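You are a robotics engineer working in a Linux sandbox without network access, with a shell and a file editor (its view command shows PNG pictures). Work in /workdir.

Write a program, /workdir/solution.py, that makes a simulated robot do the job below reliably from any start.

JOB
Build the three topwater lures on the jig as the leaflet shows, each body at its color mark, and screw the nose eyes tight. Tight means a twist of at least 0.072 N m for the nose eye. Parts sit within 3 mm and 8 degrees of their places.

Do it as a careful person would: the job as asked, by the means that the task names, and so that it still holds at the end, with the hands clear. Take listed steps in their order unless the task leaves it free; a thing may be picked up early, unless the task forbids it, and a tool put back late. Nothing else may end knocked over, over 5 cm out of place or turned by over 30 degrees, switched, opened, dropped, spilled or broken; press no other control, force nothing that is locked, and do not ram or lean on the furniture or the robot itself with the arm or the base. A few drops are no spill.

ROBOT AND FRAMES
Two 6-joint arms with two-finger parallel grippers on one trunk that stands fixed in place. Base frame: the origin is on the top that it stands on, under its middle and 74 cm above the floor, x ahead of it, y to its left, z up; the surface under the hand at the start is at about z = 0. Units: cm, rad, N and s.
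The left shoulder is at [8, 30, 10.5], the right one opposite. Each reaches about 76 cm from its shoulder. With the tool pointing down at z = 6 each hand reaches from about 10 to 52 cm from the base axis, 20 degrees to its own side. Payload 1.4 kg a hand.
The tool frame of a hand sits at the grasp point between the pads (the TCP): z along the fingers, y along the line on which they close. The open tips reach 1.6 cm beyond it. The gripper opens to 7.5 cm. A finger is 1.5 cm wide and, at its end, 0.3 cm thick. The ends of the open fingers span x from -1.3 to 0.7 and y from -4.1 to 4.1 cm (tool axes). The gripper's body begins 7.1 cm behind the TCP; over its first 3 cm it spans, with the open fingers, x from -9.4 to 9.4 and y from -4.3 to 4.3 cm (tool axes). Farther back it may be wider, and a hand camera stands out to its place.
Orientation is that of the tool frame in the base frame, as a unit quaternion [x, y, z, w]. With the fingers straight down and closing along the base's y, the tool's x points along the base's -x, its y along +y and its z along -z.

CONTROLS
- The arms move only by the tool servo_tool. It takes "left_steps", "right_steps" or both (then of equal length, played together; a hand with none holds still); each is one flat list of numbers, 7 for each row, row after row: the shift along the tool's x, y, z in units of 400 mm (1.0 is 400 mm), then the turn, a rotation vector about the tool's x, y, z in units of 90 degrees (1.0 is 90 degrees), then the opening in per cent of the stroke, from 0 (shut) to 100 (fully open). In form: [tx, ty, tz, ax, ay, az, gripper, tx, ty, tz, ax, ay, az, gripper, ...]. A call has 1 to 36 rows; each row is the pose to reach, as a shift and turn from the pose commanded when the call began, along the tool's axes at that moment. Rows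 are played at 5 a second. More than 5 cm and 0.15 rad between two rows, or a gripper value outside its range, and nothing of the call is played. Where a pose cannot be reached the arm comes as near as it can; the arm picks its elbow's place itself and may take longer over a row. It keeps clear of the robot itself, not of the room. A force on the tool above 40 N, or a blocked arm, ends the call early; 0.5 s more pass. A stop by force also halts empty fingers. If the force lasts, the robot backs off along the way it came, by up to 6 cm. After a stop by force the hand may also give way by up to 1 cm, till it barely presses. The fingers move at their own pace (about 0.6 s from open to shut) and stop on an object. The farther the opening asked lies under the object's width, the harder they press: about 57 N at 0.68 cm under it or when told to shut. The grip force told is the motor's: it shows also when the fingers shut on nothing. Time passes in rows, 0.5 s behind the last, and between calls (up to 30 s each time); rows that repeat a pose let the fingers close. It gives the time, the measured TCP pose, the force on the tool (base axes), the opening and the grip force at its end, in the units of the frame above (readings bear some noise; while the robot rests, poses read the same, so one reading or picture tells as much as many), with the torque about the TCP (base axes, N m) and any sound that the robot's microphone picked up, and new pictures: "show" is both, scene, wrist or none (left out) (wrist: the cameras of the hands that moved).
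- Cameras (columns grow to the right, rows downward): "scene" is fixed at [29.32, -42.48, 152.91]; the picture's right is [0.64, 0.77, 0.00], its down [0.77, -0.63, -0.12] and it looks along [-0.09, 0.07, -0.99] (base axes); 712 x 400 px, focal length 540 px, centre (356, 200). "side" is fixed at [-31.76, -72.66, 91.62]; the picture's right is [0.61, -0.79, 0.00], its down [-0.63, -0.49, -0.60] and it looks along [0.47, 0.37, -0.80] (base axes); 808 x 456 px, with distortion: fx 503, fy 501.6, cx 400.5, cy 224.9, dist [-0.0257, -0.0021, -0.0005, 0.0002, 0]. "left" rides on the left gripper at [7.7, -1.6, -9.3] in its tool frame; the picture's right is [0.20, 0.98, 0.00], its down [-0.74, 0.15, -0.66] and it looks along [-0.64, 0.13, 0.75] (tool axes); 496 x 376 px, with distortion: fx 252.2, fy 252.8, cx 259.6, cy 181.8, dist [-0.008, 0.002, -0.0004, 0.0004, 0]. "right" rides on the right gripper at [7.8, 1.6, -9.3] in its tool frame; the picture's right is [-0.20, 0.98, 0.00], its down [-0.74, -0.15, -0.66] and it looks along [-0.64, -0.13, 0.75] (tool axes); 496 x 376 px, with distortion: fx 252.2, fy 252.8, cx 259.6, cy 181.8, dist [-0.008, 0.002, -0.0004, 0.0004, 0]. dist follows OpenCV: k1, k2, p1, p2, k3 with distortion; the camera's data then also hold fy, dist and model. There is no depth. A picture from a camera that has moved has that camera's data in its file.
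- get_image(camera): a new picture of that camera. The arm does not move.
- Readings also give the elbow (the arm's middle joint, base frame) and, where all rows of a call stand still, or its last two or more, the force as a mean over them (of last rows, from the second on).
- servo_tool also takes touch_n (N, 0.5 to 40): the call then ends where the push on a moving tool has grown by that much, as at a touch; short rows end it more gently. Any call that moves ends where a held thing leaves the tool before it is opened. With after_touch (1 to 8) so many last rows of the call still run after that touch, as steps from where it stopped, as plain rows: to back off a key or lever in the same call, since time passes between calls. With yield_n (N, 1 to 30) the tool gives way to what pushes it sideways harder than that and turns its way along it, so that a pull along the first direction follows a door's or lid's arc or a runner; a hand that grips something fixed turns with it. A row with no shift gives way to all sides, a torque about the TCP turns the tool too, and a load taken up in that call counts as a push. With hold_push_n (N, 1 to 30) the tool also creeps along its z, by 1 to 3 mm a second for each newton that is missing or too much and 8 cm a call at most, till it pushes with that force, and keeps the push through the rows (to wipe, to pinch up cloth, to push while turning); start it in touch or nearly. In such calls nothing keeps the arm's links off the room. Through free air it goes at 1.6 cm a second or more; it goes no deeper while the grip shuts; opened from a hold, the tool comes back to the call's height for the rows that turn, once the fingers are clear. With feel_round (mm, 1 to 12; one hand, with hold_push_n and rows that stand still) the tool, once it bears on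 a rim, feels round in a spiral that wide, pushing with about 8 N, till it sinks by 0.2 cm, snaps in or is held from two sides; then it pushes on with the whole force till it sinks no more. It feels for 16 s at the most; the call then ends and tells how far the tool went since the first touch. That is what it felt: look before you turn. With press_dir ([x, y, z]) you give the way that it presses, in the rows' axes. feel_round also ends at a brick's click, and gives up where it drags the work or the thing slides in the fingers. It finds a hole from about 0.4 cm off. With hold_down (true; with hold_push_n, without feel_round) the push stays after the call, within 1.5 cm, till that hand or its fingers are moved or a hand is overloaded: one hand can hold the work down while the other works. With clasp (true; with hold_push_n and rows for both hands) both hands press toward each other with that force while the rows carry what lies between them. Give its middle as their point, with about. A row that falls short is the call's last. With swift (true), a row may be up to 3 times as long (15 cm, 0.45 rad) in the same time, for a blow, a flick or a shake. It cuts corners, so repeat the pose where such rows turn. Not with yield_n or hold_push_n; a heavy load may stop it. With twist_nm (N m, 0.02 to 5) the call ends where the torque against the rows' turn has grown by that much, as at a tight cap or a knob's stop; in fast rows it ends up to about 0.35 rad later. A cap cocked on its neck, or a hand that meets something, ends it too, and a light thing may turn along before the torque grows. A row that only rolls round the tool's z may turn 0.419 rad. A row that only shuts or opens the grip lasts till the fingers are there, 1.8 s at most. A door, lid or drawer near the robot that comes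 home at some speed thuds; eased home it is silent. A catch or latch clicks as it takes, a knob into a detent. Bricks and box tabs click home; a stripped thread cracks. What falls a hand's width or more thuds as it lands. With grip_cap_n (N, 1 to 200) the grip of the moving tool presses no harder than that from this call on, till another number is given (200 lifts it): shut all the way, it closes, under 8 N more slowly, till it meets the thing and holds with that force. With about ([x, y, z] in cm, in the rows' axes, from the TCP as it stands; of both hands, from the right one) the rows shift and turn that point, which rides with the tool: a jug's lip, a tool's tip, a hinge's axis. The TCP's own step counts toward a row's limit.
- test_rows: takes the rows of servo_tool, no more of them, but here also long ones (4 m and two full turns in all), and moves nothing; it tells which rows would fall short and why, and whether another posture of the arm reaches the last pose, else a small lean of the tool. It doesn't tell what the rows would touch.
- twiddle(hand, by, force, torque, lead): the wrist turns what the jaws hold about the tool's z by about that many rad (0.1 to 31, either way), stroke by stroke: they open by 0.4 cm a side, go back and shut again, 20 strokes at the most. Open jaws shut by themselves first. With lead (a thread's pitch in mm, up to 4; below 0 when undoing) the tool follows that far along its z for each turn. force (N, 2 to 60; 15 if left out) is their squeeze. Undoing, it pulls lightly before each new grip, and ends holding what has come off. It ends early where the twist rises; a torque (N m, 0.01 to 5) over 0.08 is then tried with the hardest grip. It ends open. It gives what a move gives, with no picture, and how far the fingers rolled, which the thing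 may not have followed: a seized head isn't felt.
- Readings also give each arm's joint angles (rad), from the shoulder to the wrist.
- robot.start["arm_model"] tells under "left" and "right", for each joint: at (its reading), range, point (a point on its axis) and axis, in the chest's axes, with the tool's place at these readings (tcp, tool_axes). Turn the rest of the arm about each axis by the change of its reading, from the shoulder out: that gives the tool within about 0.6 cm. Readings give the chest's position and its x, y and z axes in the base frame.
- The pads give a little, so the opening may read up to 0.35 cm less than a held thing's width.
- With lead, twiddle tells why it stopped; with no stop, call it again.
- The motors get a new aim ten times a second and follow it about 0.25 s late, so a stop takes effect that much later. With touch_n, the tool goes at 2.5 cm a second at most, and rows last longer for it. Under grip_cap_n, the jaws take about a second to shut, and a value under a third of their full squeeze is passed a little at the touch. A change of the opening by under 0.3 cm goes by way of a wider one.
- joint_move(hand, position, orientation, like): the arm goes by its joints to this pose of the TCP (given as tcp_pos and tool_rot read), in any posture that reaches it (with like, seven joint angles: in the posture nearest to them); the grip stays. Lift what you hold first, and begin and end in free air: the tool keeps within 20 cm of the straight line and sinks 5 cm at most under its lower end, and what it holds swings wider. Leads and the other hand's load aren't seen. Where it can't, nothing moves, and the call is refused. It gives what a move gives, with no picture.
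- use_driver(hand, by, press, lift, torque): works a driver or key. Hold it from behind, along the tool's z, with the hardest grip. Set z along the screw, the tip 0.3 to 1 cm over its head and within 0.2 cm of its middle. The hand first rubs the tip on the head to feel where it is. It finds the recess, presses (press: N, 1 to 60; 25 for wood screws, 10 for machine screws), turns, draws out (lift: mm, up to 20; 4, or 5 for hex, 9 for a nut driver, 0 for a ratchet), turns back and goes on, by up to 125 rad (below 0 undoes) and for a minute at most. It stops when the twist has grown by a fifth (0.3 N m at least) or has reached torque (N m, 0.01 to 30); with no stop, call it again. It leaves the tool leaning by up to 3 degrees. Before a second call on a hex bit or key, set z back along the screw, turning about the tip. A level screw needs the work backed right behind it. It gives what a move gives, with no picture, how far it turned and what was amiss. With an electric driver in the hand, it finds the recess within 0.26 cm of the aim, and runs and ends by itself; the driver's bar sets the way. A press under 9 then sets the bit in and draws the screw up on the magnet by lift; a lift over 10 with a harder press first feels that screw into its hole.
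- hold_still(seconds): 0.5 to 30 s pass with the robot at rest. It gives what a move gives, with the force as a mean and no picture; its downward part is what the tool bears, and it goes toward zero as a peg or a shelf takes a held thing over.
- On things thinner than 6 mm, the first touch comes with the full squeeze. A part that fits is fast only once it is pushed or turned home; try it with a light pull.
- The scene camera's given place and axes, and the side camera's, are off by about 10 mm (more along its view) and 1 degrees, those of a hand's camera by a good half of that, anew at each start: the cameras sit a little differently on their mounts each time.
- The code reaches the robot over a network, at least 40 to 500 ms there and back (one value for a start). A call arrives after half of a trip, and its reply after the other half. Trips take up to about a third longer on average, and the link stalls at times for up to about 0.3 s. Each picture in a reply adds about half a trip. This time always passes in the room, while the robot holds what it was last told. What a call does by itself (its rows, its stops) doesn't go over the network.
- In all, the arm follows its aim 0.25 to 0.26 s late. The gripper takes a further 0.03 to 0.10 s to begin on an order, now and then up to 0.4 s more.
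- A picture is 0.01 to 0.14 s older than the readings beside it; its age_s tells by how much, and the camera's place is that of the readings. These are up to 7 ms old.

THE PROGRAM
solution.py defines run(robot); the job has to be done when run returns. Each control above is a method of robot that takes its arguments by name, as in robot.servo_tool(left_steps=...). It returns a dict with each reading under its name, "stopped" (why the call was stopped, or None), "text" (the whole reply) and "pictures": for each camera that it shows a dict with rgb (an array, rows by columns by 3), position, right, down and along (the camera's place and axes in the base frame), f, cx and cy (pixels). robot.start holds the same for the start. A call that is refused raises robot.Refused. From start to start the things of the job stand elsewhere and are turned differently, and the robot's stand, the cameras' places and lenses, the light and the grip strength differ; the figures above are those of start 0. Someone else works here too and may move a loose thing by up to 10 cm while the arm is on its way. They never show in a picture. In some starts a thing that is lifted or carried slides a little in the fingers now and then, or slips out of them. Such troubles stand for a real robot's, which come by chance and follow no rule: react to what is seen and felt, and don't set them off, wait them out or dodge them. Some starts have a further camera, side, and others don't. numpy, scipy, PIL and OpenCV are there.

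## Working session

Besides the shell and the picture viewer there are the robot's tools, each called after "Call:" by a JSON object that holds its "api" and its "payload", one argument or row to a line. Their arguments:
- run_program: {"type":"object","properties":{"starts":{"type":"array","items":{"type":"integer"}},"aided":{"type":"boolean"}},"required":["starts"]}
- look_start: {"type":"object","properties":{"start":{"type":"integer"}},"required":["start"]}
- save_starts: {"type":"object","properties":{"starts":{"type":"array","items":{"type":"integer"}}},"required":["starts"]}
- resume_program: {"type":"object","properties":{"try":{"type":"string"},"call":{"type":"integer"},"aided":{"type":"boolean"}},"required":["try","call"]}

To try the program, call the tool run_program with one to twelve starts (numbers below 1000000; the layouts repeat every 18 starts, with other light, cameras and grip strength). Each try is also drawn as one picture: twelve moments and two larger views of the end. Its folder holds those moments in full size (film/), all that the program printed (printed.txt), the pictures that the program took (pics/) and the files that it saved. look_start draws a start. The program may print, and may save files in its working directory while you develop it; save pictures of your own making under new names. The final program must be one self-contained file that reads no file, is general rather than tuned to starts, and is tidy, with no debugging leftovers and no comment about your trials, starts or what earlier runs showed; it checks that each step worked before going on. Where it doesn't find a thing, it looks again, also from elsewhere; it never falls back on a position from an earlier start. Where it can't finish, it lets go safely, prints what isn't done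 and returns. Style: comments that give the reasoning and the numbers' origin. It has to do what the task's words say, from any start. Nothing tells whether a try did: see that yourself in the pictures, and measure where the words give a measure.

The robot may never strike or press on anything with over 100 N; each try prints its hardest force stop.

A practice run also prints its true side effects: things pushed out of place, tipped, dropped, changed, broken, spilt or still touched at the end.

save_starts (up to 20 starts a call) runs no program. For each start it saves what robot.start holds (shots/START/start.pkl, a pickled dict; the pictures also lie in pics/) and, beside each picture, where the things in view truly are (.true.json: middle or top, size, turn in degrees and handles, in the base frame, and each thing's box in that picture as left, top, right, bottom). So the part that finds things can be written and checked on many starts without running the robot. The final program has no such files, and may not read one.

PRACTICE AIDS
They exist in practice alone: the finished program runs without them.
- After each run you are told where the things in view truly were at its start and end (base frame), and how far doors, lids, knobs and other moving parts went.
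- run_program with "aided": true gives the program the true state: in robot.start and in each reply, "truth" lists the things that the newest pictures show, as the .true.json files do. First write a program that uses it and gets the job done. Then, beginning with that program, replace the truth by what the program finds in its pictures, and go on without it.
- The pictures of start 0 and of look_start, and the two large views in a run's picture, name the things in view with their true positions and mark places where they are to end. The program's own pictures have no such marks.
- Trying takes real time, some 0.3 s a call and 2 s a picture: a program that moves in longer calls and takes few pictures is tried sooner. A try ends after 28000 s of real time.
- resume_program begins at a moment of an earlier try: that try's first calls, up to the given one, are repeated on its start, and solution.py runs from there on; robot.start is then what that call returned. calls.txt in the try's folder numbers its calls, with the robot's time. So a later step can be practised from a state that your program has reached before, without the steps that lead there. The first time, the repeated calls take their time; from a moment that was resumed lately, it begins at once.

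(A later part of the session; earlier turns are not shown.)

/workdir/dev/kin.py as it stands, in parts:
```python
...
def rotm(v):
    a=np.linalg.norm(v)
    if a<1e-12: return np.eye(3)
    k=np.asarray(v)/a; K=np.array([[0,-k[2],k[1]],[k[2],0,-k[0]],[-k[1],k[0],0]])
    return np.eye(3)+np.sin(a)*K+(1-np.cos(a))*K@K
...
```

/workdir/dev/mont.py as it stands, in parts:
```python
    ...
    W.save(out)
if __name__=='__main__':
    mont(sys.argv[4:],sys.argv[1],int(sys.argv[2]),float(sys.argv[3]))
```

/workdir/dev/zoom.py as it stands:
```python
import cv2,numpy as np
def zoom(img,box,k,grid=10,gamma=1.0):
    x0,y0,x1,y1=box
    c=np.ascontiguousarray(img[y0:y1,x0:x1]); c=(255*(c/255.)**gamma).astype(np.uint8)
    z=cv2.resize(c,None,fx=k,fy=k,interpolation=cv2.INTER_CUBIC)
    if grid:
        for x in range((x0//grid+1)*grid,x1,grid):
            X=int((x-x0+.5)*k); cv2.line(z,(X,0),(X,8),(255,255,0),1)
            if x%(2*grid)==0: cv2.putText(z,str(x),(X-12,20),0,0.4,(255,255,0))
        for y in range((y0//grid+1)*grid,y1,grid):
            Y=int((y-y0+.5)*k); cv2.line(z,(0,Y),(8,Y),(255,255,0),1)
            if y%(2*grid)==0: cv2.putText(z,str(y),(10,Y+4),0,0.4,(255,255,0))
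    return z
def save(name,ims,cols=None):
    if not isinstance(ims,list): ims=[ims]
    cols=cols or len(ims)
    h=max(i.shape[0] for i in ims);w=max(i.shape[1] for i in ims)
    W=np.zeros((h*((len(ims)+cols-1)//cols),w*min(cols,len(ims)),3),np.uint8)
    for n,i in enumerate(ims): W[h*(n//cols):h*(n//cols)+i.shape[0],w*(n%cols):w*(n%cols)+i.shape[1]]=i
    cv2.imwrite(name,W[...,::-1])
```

View /workdir/pics/a.png

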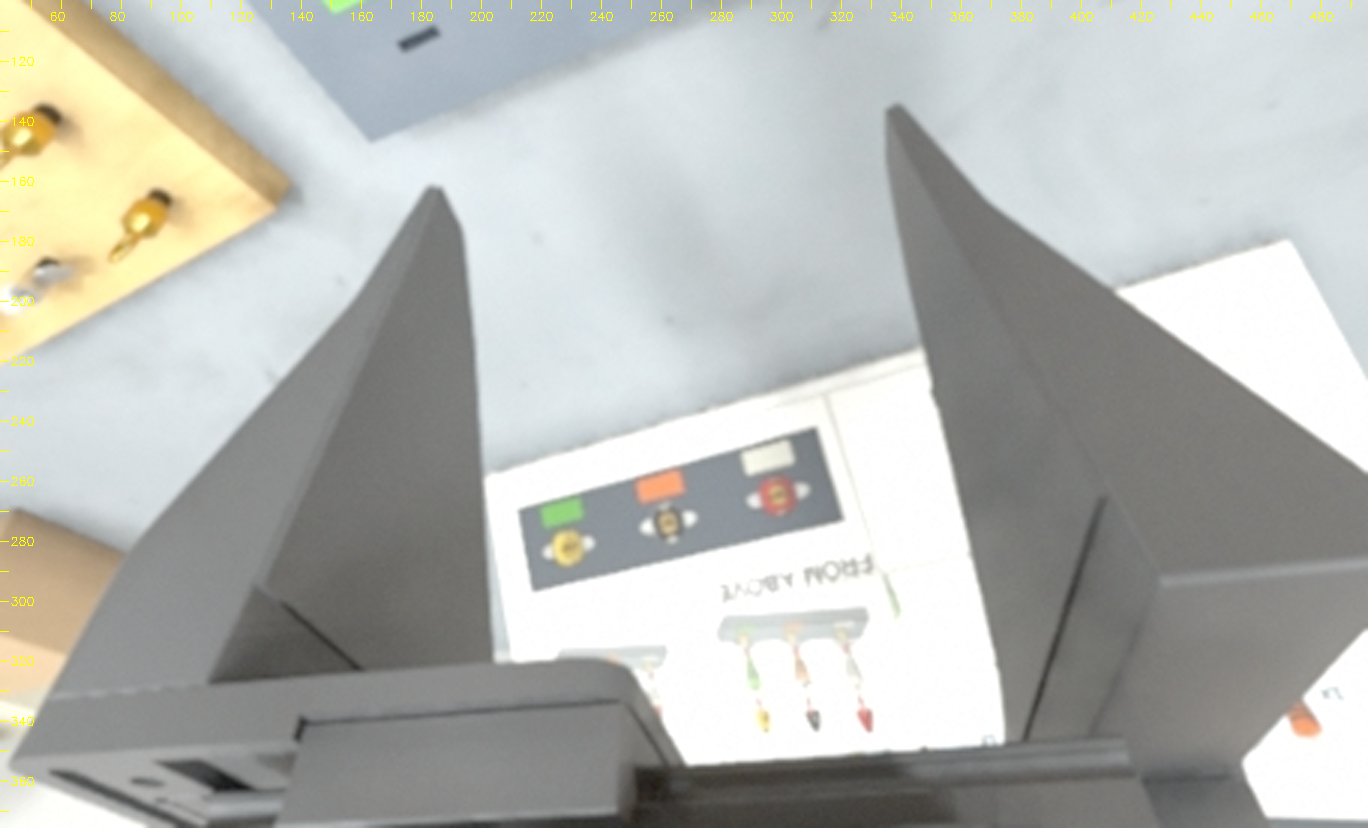

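View /workdir/pics/b.png

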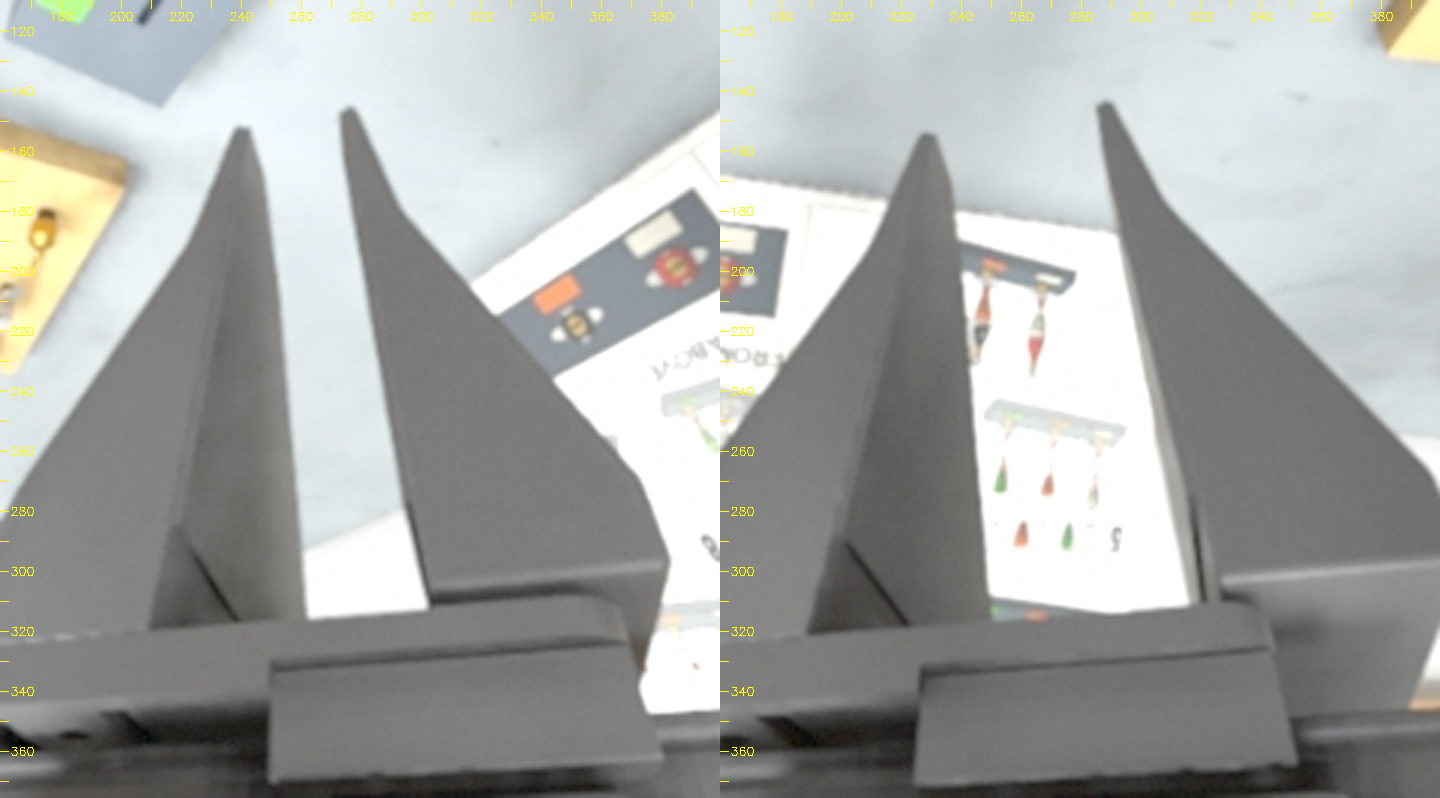

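```bash
cd /workdir; python3 - <<'EOF'
import sys;sys.path.insert(0,'dev')
from zoom import *
import pickle
from PIL import Image
def g(run,n): return np.array(Image.open(f'runs/{run}/pics/{n:03d}_right.png').convert('RGB'))[::-1,::-1]
def c(run,n,x,y,h=45,k=5): 
    im=g(run,n); x=int(np.clip(x,h,496-h));y=int(np.clip(y,h,376-h)); return zoom(im,(x-h,y-h,x+h,y+h),k,0,0.8)
r='004_start0'
ims=[c(r,62,300,335),c(r,62,236,248),c(r,62,395,255),c(r,62,258,160),
 c(r,56,287,300),c(r,56,248,245),c(r,56,362,232),c(r,53,227,248),
 c('003_start0',16,350,305,60,3.75),c('003_start0',19,160,350),c('003_start0',19,156,185),c(r,60,252,178)]
save('pics/a.png',ims,4)
EOF
```

```text
(no output)
```

View /workdir/pics/a.png

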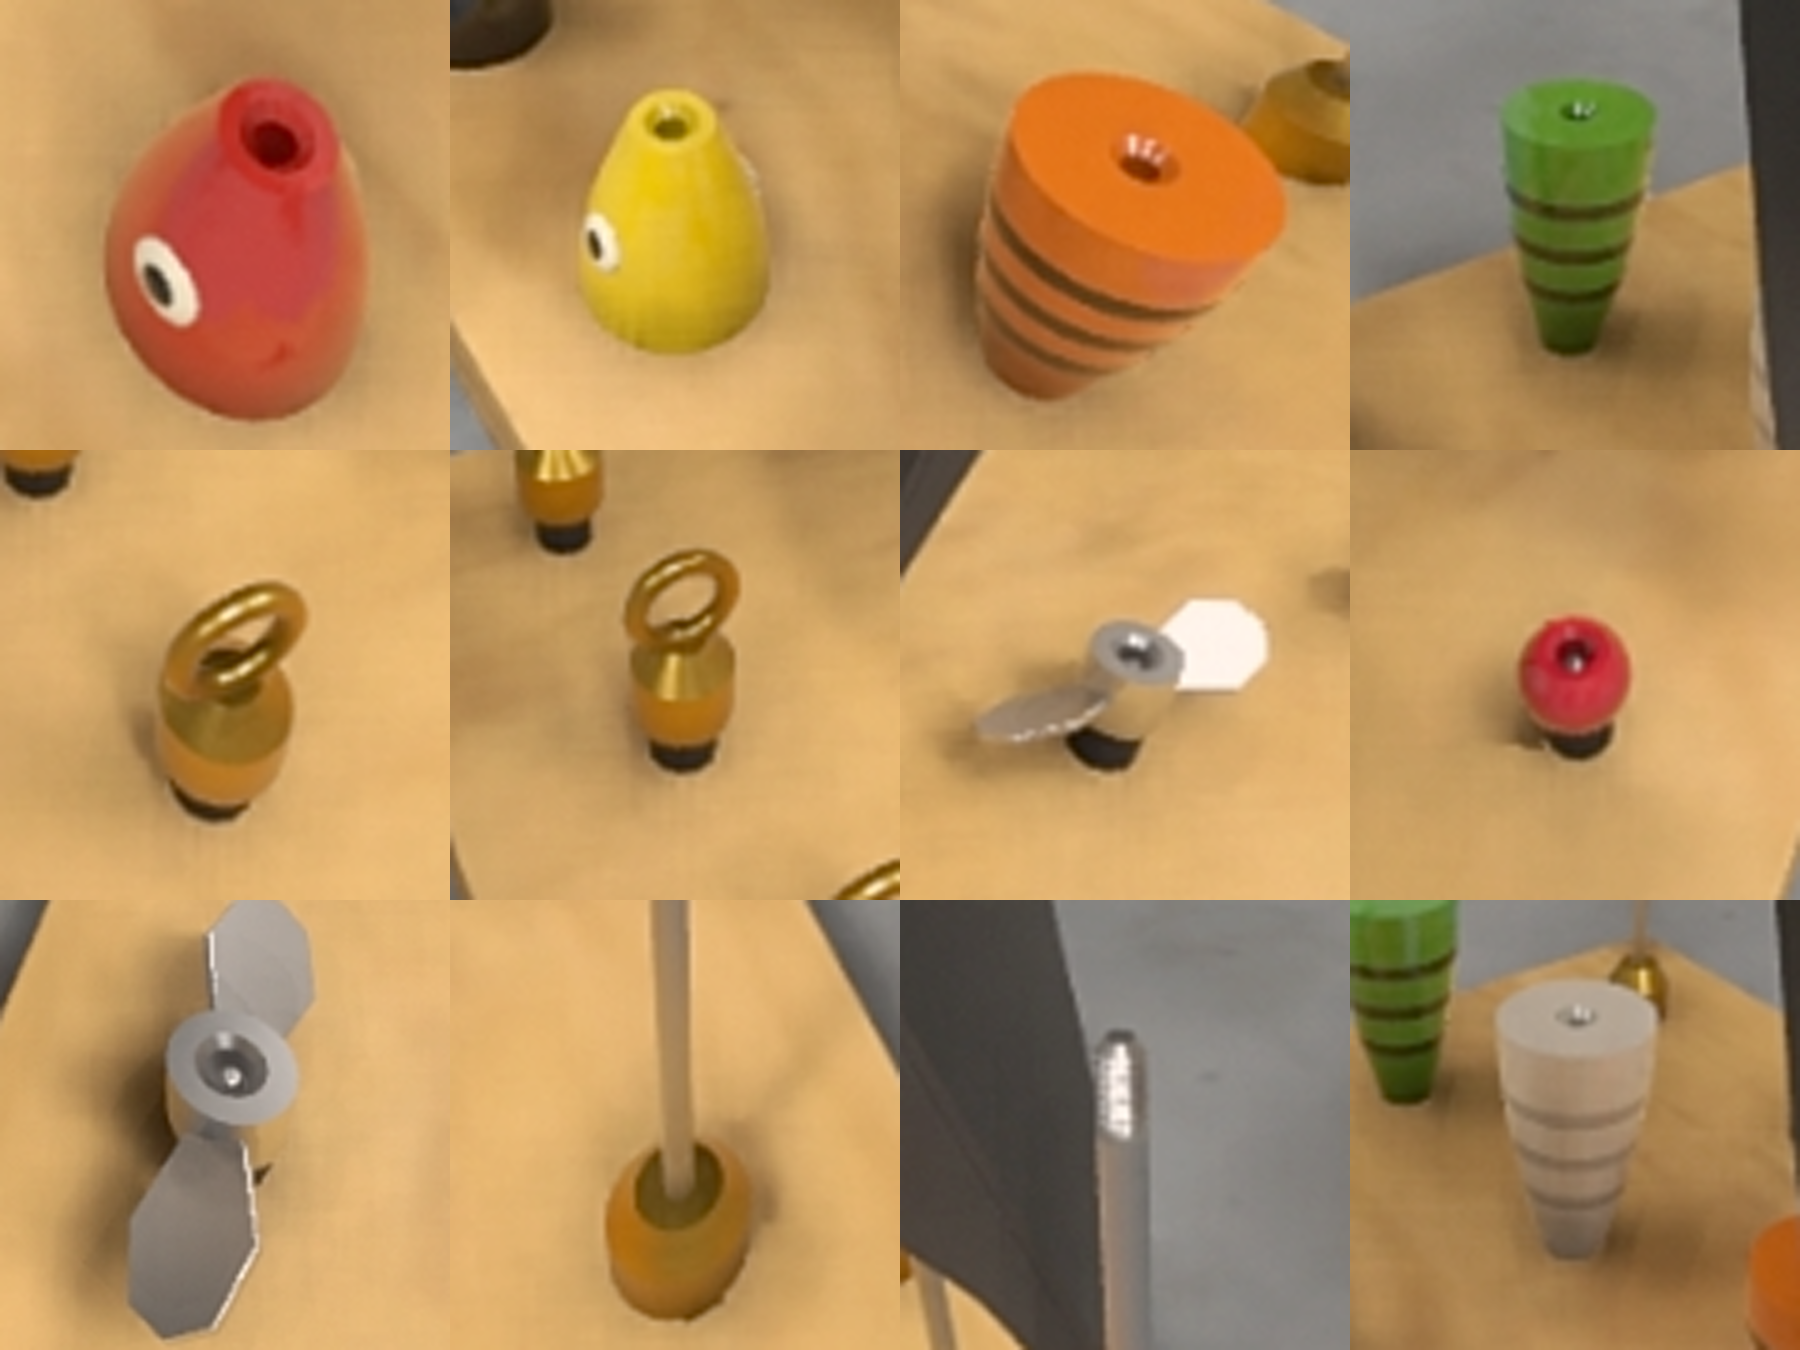

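```bash
cd /workdir; cat > dev/vis0.py <<'EOF'
import numpy as np, cv2, pickle
from scipy.ndimage import gaussian_filter1d
from kin import *
np.set_printoptions(precision=3,suppress=True,linewidth=170)
def pose(R=np.eye(3),p=(0,0,0)):
    T=np.eye(4);T[:3,:3]=R;T[:3,3]=p;return T
inv=np.linalg.inv
def ap(T,P): return np.asarray(P,float)@T[:3,:3].T+T[:3,3]
def dT(d): return pose(rotm(d[3:6]),d[:3])
def orth(R): return Rot.from_matrix(R).as_matrix()
CAM=pose(orth(np.array([[-0.2026,0.9793,-0.001],[-0.739,-0.153,-0.656],[-0.6427,-0.1324,0.7546]]).T),[7.75,1.6,-9.34])
class Shot:
    def __init__(s,pic):
        s.rgb=pic['rgb'];s.img=s.rgb.astype(np.float32)
        s.f=np.array([pic['f'],pic.get('fy',pic['f'])]);s.c=np.array([pic['cx'],pic['cy']]);s.k=np.array(pic.get('dist',np.zeros(5)))
        s.T=pose(orth(np.array([pic['right'],pic['down'],pic['along']]).T),pic['position'])
    def proj(s,P):
        z=np.maximum(P[...,2],0.5);x=P[...,0]/z;y=P[...,1]/z;r=np.minimum(x*x+y*y,4);k=s.k
        g=1+k[0]*r+k[1]*r*r
        return np.stack([x*g+2*k[2]*x*y+k[3]*(r+2*x*x),y*g+k[2]*(r+2*y*y)+2*k[3]*x*y],-1)*s.f+s.c
    def ray(s,uv):
        uv=np.asarray(uv,float);P=np.concatenate([(uv-s.c)/s.f,np.ones(uv.shape[:-1]+(1,))],-1)
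        for i in range(3): P[...,:2]+=(uv-s.proj(P))/s.f
        return P
    def inside(s,uv,m=3): return (uv[:,0]>m)&(uv[:,1]>m)&(uv[:,0]<s.img.shape[1]-1-m)&(uv[:,1]<s.img.shape[0]-1-m)
    def scan(s,uv,n,w,reach):
        t=np.arange(-reach-3,reach+3.01,0.5);tan=n[:,::-1]*[1,-1]
        pr=0
        for o in (-1,0,1):
            q=(uv[:,None]+o*tan[:,None]+t[None,:,None]*n[:,None]).astype(np.float32)
            pr=pr+cv2.remap(s.img,q[...,0],q[...,1],cv2.INTER_LINEAR,borderMode=cv2.BORDER_REPLICATE)/3
        g=-gaussian_filter1d(pr,1.4,axis=1,order=1)[:,5:-5]*2;t=t[5:-5]
        sc=np.einsum('ntc,nc->nt',g,w)
        free=~w.any(1); sc[free]=np.linalg.norm(g[free],axis=2)
        pk=(sc[:,1:-1]>sc[:,:-2])&(sc[:,1:-1]>=sc[:,2:])
        i=np.argmax(np.where(pk,sc[:,1:-1]*np.exp(-0.5*(t[1:-1]/reach)**2),-1),1)+1;k=np.arange(len(uv))
        a,b,c=sc[k,i-1],sc[k,i],sc[k,i+1]
        return t[i]+0.25*(a-c)/np.minimum(a-2*b+c,-1e-6),np.where(pk[k,i-1],b,0)
def normals(sh,Pc,Dc):
    uv=sh.proj(Pc);d=sh.proj(Pc+1e-3*Dc)-uv;d/=np.linalg.norm(d,axis=1,keepdims=True)+1e-12
    return uv,np.stack([-d[:,1],d[:,0]],1)   # outward for outlines that run counter-clockwise as seen
def line(a,b,n,m=0.08):
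    a=np.array(a,float);b=np.array(b,float);t=np.linspace(m,1-m,n)[:,None]
    return a+t*(b-a),np.tile(b-a,(n,1))
def overlay(sh,uv,ok=None,k=3,box=None,uv2=None):
    x0,y0,x1,y1=box or (0,0,sh.rgb.shape[1],sh.rgb.shape[0])
    z=cv2.resize(np.ascontiguousarray(sh.rgb[y0:y1,x0:x1]),None,fx=k,fy=k,interpolation=cv2.INTER_CUBIC)
    for i,p in enumerate(uv):
        if np.abs(p).max()<2000: cv2.circle(z,tuple(((p-[x0,y0]+.5)*k*16-8).astype(int)),16,(0,255,255) if ok is None or ok[i] else (255,0,255),-1,cv2.LINE_AA,4)
    return z
def load(run):
    L=pickle.load(open(f'/workdir/runs/{run}/log.pkl','rb'));out=[]
    for l in L:
        if 'r' in l and 'right' in l['r']['pictures']:
            sh=Shot(l['r']['pictures']['right']);sh.w=l['r']['right_width'];sh.tag=l['tag'];sh.r=l['r'];sh.run=run;out.append(sh)
    return out,L[-1]
EOF
cat > dev/t2.py <<'EOF'
import sys;sys.path.insert(0,'dev')
from vis0 import *
S,_=load('006_start13');sh=S[1]
# first guess of finger corners: back-project hand-picked pixels onto the plane of the pad
for nm,uv,y in [('A-',(186.5,162),-3.75),('A+',(335.5,137),3.75),('B-',(194,178),-3.75),('B+',(335.5,152),3.75),('E-',(204,318),-3.75),('E+',(374,345),3.75),('N-',(126,294),-3.75),('N+',(408,265),3.75),('M+',(427,292),3.75)]:
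    r=CAM[:3,:3]@sh.ray(uv);print(nm,CAM[:3,3]+r*(y-CAM[1,3])/r[1])
def tri(obs):
    A=[];b=[]
    for uv,dy in obs:
        r=CAM[:3,:3]@sh.ray(uv);r/=np.linalg.norm(r);o=CAM[:3,3]-[0,dy,0]
        if dy<0: r=r*[1,-1,1];o=o*[1,-1,1]
        M=np.eye(3)-np.outer(r,r);A.append(M);b.append(M@o)
    return np.linalg.lstsq(np.vstack(A),np.concatenate(b),rcond=None)[0]
print('A',tri([((186.5,162),-3.75),((335.5,137),3.75)]))
print('A2',tri([((182.5,162),-3.75),((340,134.5),3.75)]))
print('B',tri([((194,178),-3.75),((335.5,152),3.75)]))
print('C',tri([((157,201),-3.75),((370,168),3.75)]))
print('N',tri([((126,294),-3.75),((408,265),3.75)]))
print('D',tri([((86,278),-3.75),((372,268),.75)]))
EOF
python3 dev/t2.py
```

```text
A- [ 0.791 -3.75   1.327]
A+ [1.261 3.75  0.528]
B- [-0.295 -3.75   1.289]
B+ [0.411 3.75  0.562]
E- [-4.605 -3.75  -4.383]
E+ [-4.436  3.75  -6.041]
N- [ 1.343 -3.75  -5.912]
N+ [ 2.272  3.75  -6.414]
M+ [ 2.524  3.75  -7.125]
A [0.386 0.296 1.903]
A2 [0.416 0.541 1.97 ]
B [-0.686  0.301  1.923]
C [ 0.467  1.066 -1.011]
N [ 0.515  0.69  -5.472]
D [ 0.299  2.762 -4.953]
```

Call:
{"api": "save_starts", "payload": {
  "starts": [18,19,20,21,22,23,24,25,26,27,28,29,30,31,32,33,34,35,36,37]
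}}

```text
shots/18: start.pkl, pics/000_scene.true.json, pics/000_right.true.json, pics/000_left.true.json, pics/000_side.true.json
shots/19: start.pkl, pics/000_scene.true.json, pics/000_right.true.json, pics/000_left.true.json, pics/000_side.true.json
shots/20: start.pkl, pics/000_scene.true.json, pics/000_right.true.json, pics/000_left.true.json, pics/000_side.true.json
shots/21: start.pkl, pics/000_scene.true.json, pics/000_right.true.json, pics/000_left.true.json, pics/000_side.true.json
shots/22: start.pkl, pics/000_scene.true.json, pics/000_right.true.json, pics/000_left.true.json, pics/000_side.true.json
shots/23: start.pkl, pics/000_scene.true.json, pics/000_right.true.json, pics/000_left.true.json, pics/000_side.true.json
shots/24: start.pkl, pics/000_scene.true.json, pics/000_right.true.json, pics/000_left.true.json, pics/000_side.true.json
shots/25: start.pkl, pics/000_scene.true.json, pics/000_right.true.json, pics/000_left.true.json, pics/000_side.true.json
shots/26: start.pkl, pics/000_scene.true.json, pics/000_right.true.json, pics/000_left.true.json, pics/000_side.true.json
shots/27: start.pkl, pics/000_scene.true.json, pics/000_right.true.json, pics/000_left.true.json, pics/000_side.true.json
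shots/28: start.pkl, pics/000_scene.true.json, pics/000_right.true.json, pics/000_left.true.json, pics/000_side.true.json
shots/29: start.pkl, pics/000_scene.true.json, pics/000_right.true.json, pics/000_left.true.json, pics/000_side.true.json
shots/30: start.pkl, pics/000_scene.true.json, pics/000_right.true.json, pics/000_left.true.json, pics/000_side.true.json
shots/31: start.pkl, pics/000_scene.true.json, pics/000_right.true.json, pics/000_left.true.json, pics/000_side.true.json
shots/32: start.pkl, pics/000_scene.true.json, pics/000_right.true.json, pics/000_left.true.json, pics/000_side.true.json
shots/33: start.pkl, pics/000_scene.true.json, pics/000_right.true.json, pics/000_left.true.json, pics/000_side.true.json
shots/34: start.pkl, pics/000_scene.true.json, pics/000_right.true.json, pics/000_left.true.json, pics/000_side.true.json
shots/35: start.pkl, pics/000_scene.true.json, pics/000_right.true.json, pics/000_left.true.json, pics/000_side.true.json
shots/36: start.pkl, pics/000_scene.true.json, pics/000_right.true.json, pics/000_left.true.json, pics/000_side.true.json
shots/37: start.pkl, pics/000_scene.true.json, pics/000_right.true.json, pics/000_left.true.json, pics/000_side.true.json
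```

```bash
cd /workdir; cat >> dev/vis0.py <<'EOF'
def normals(sh,Pc,Dc,Oc):
    uv=sh.proj(Pc);d=sh.proj(Pc+1e-3*Dc)-uv;d/=np.linalg.norm(d,axis=1,keepdims=True)+1e-12
    n=np.stack([-d[:,1],d[:,0]],1)
    return uv,n*np.sign(((sh.proj(Pc+1e-3*Oc)-uv)*n).sum(1))[:,None]
def line(a,b,n,o,m=(0.08,0.92)):
    a=np.array(a,float);b=np.array(b,float);t=np.linspace(*m,n)[:,None]
    return np.stack([a+t*(b-a),np.tile(b-a,(n,1)),np.tile(o,(n,1))],1)
DARK=-np.ones(3)/3**.5
EOF
cat > dev/fing.py <<'EOF'
import sys;sys.path.insert(0,'dev')
from vis0 import *
from zoom import save
from scipy.optimize import least_squares
from scipy.sparse import lil_matrix
G0=np.array([[.4,0,1.6],[.42,.26,1.62],[-.7,0,1.6],[.47,.8,-1.3],[.4,2.5,-5.2],[-4.3,0,-4.3],[.6,0,-5.7]])
def edges(G,w,camy):
    A,A2,B,C,D,E,N=G;out=[]
    for s in(-1,1):
        e=[line(A2,C,10,[0,1,0],(.12,.88)),line(C,D,16,[0,1,0],(.08,.8))]
        if w>0.8:
            e.append(line(A,A2,3,[0,0,1],(.35,.65)))
            if s<0 or w/2>camy+0.3: e+=[line(A,B,3,[0,-1,0],(.3,.7)),line(B,E,22,[0,-1,0],(.05,.85))]
            elif w/2<camy-0.3: e.append(line(A,N,20,[0,-1,0],(.05,.8)))
        e=np.concatenate(e);e[:,0,1]+=w/2;e[:,:,1]*=s;out.append(e)
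    return np.concatenate(out)
def camT(d): return pose(rotm(d[3:])@CAM[:3,:3],CAM[:3,3]+d[:3])
def tocam(T,e):
    Ti=inv(T);return ap(Ti,e[:,0]),e[:,1]@Ti[:3,:3].T,e[:,2]@Ti[:3,:3].T
def coarse(sh,G):
    g=cv2.GaussianBlur(sh.img.mean(2),(0,0),2);gx=cv2.Sobel(g,-1,1,0)/8;gy=cv2.Sobel(g,-1,0,1)/8
    e=edges(G,sh.w,1.6);P,D,O=tocam(CAM,e);uv,n=normals(sh,P,D,O)
    r=np.arange(-1.2,1.21,.1);d=np.stack(np.meshgrid(r,r,r[::2]),-1).reshape(-1,3)
    q=sh.proj(P[None]-d[:,None]).round().astype(int);x=q[...,0].clip(0,495);y=q[...,1].clip(0,375)
    sc=np.clip(gx[y,x]*n[:,0]+gy[y,x]*n[:,1],0,6).sum(1)
    return np.r_[CAM[:3,:3]@d[sc.argmax()],0,0,0]
if __name__=='__main__':
    groups=[]
    for s in range(38):
        if s in(0,3,13,16): groups.append([x for x in load(f'006_start{s}')[0]][1:22:1]);continue
        d=pickle.load(open(f'shots/{s}/start.pkl','rb'));sh=Shot(d['pictures']['right']);sh.w=d['right_width'];groups.append([sh])
    for g in groups:
        for sh in g: sh.w=min([0,1.125,1.5,2.7,3,3.75,4.5,5.25,7.5],key=lambda x:abs(x-sh.w)) if 0 else sh.w
    G=G0.copy();M=np.array([coarse(g[0],G) for g in groups])
    for reach in[6,4,3,2,2]:
        obs=[]
        for gi,g in enumerate(groups):
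            for sh in g:
                cy=camT(M[gi])[1,3];P,D,O=tocam(camT(M[gi]),edges(G,sh.w,cy));uv,n=normals(sh,P,D,O)
                t,b=sh.scan(uv,n,np.tile(DARK,(len(uv),1)),reach);ok=(b>6)&sh.inside(uv)
                obs.append((gi,sh,cy,uv+t[:,None]*n,n,ok))
        def res(x):
            G=x[:21].reshape(7,3);M=x[21:].reshape(-1,6);r=[]
            for gi,sh,cy,tg,n,ok in obs:
                r.append((((sh.proj(ap(inv(camT(M[gi])),edges(G,sh.w,cy)[:,0]))-tg)*n).sum(1))[ok])
            return np.concatenate(r+[(M/[.35,.35,.35,.006,.006,.006]*0.3).ravel(),((G-G0)/1.0).ravel()*.3,G[[0,2],1]*30,[(G[0,2]-1.6)*3]])
        x=np.r_[G.ravel(),M.ravel()];r0=res(x);sp=lil_matrix((len(r0),len(x)));sp[:,:21]=1;k=0
        for gi,sh,cy,tg,n,ok in obs: sp[k:k+ok.sum(),21+6*gi:27+6*gi]=1;k+=ok.sum()
        for j in range(M.size): sp[k+j,21+j]=1
        from scipy.optimize._numdiff import approx_derivative,group_columns
        gr=group_columns(sp)
        for it in range(4):
            r=res(x);J=approx_derivative(res,x,method='2-point',abs_step=1e-5,sparsity=(sp,gr)).toarray()
            w=np.ones(len(r));w[:k]=1/(1+(r[:k]/(0.15*reach))**2)
            x=x-np.linalg.solve(J.T@(J*w[:,None]),J.T@(w*r))
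        G=x[:21].reshape(7,3);M=x[21:].reshape(-1,6);print(reach,np.median(np.abs(r[:k])),(np.abs(r[:k])>1).mean())
    print(G);print(M.mean(0),M.std(0));print(M[[0,3,13,16]])
    pickle.dump((G,M),open('dev/fing.pkl','wb'))
    ims=[]
    for gi,j in[(13,0),(13,4),(3,5),(7,0)]:
        sh=groups[gi][j];P,D,O=tocam(camT(M[gi]),edges(G,sh.w,camT(M[gi])[1,3]));ims.append(overlay(sh,sh.proj(P),k=2,box=(60,110,496,376)))
    save('pics/a.png',ims,2)
EOF
time python3 dev/fing.py
```

```text
6 0.1799008942151335 0.08445111189551711
4 0.14083689133879437 0.07431355181576617
3 0.13011984728118975 0.06780111672427545
2 0.11295730811561372 0.03917601618539636
2 0.11071003306539194 0.033228141822906995
[[ 0.53   0.001  1.522]
 [ 0.576  0.269  1.586]
 [-0.683 -0.037  1.421]
 [ 0.585  0.754 -1.186]
 [ 0.59   2.468 -5.299]
 [-5.304  0.236 -3.756]
 [ 0.749  0.251 -5.902]]
[ 0.001  0.046  0.025 -0.001  0.    -0.003] [0.537 0.292 0.505 0.006 0.007 0.005]
[[-0.498 -0.257 -0.139 -0.004 -0.005  0.001]
 [-1.087  0.074  0.996 -0.003 -0.01  -0.001]
 [-0.436 -0.106  0.286 -0.001  0.008 -0.   ]
 [ 0.286  0.471  0.537  0.015 -0.009  0.009]]
real	1m19.425s
user	1m18.678s
sys	0m2.948s
```

View /workdir/pics/a.png

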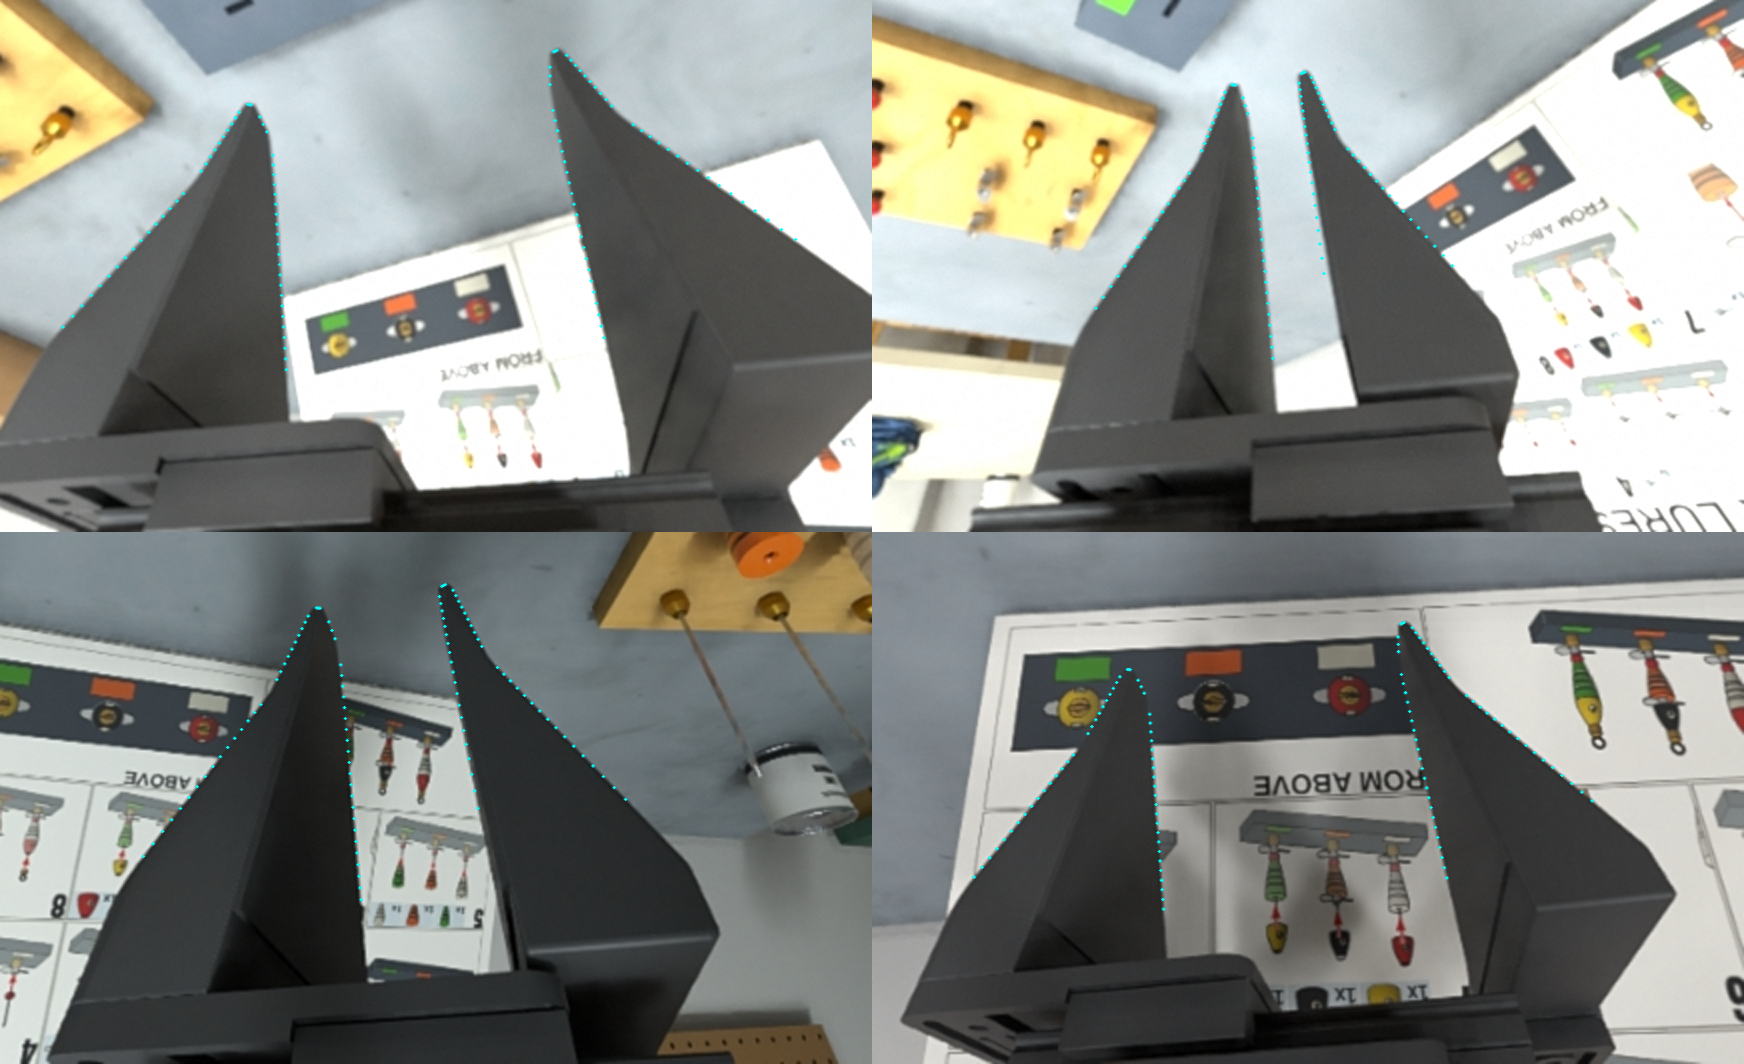

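```bash
cd /workdir
python3 - <<'EOF'
import json,numpy as np
np.set_printoptions(precision=2,suppress=True)
acc={}
for s in range(18):
    t=json.load(open(f'shots/{s}/pics/000_scene.true.json'))['things']
    for ref,names in[('white lure body',['lure shaft','lure body','lure head']),('propeller',['propeller','bead','nose'])]:
        r=[x for x in t if x['name']==ref];c=np.mean([x['centre'][:2] for x in r],0);a=np.radians(r[0]['yaw']);R=np.array([[np.cos(a),np.sin(a)],[-np.sin(a),np.cos(a)]])
        for x in t:
            if any(n in x['name'] for n in names):
                l=R@(np.array(x['centre'][:2])-c);acc.setdefault((x['name'],)+tuple(np.round(l/3.2).astype(int).tolist()),[]).append(np.r_[l,x['size'],x['foot_top_z']])
for k,v in sorted(acc.items()): print(k,len(v),np.mean(v,0),np.std(v,0)[:2])
EOF
```

```text
('black lure head', -2, -2) 18 [-6.48 -6.5   2.7   2.7   3.    1.9   4.9 ] [0.05 0.04]
('green lure body', -2, 0) 18 [-6.5 -0.   2.7  2.7  4.8  1.9  6.7] [0.03 0.05]
('lure shaft', -2, 2) 18 [-6.51  6.52  1.5   1.5  13.3   0.5  13.9 ] [0.05 0.04]
('lure shaft', 0, 2) 18 [ 0.    6.53  1.5   1.5  13.3   0.5  13.9 ] [0.05 0.03]
('lure shaft', 2, 2) 18 [ 6.5   6.52  1.5   1.5  13.3   0.5  13.9 ] [0.06 0.05]
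('nose eye', -3, -2) 1 [-10.36  -5.52   1.5    1.3    2.6    2.7    5.3 ] [0. 0.]
('orange lure body', 2, 0) 18 [6.5  0.02 2.7  2.7  3.8  1.9  5.7 ] [0.04 0.05]
('propeller', -1, -1) 18 [-3.4  -3.15  4.6   1.1   1.    2.7   3.7 ] [0.03 0.03]
('propeller', -1, 1) 18 [-3.4   3.15  4.6   1.1   1.    2.7   3.7 ] [0.03 0.02]
('propeller', 1, -1) 18 [ 3.4  -3.15  4.6   1.1   1.    2.7   3.7 ] [0.03 0.02]
('propeller', 1, 1) 18 [3.41 3.14 4.6  1.1  1.   2.7  3.7 ] [0.03 0.02]
('red bead', -3, -3) 16 [-10.09 -10.15   1.4    1.4    1.1    2.7    3.8 ] [0.04 0.05]
('red bead', -1, -3) 18 [ -3.61 -10.15   1.4    1.4    1.1    2.7    3.8 ] [0.05 0.03]
('red bead', 1, -3) 17 [  2.89 -10.15   1.4    1.4    1.1    2.7    3.8 ] [0.04 0.03]
('red lure head', 2, -2) 18 [ 6.51 -6.46  2.7   2.7   3.    1.9   4.9 ] [0.05 0.05]
('white lure body', 0, 0) 18 [0.  0.  2.7 2.7 4.8 1.9 6.7] [0. 0.]
('yellow lure head', 0, -2) 2 [-0.   -6.47  2.7   2.7   3.    1.9   4.9 ] [0.07 0.04]
```

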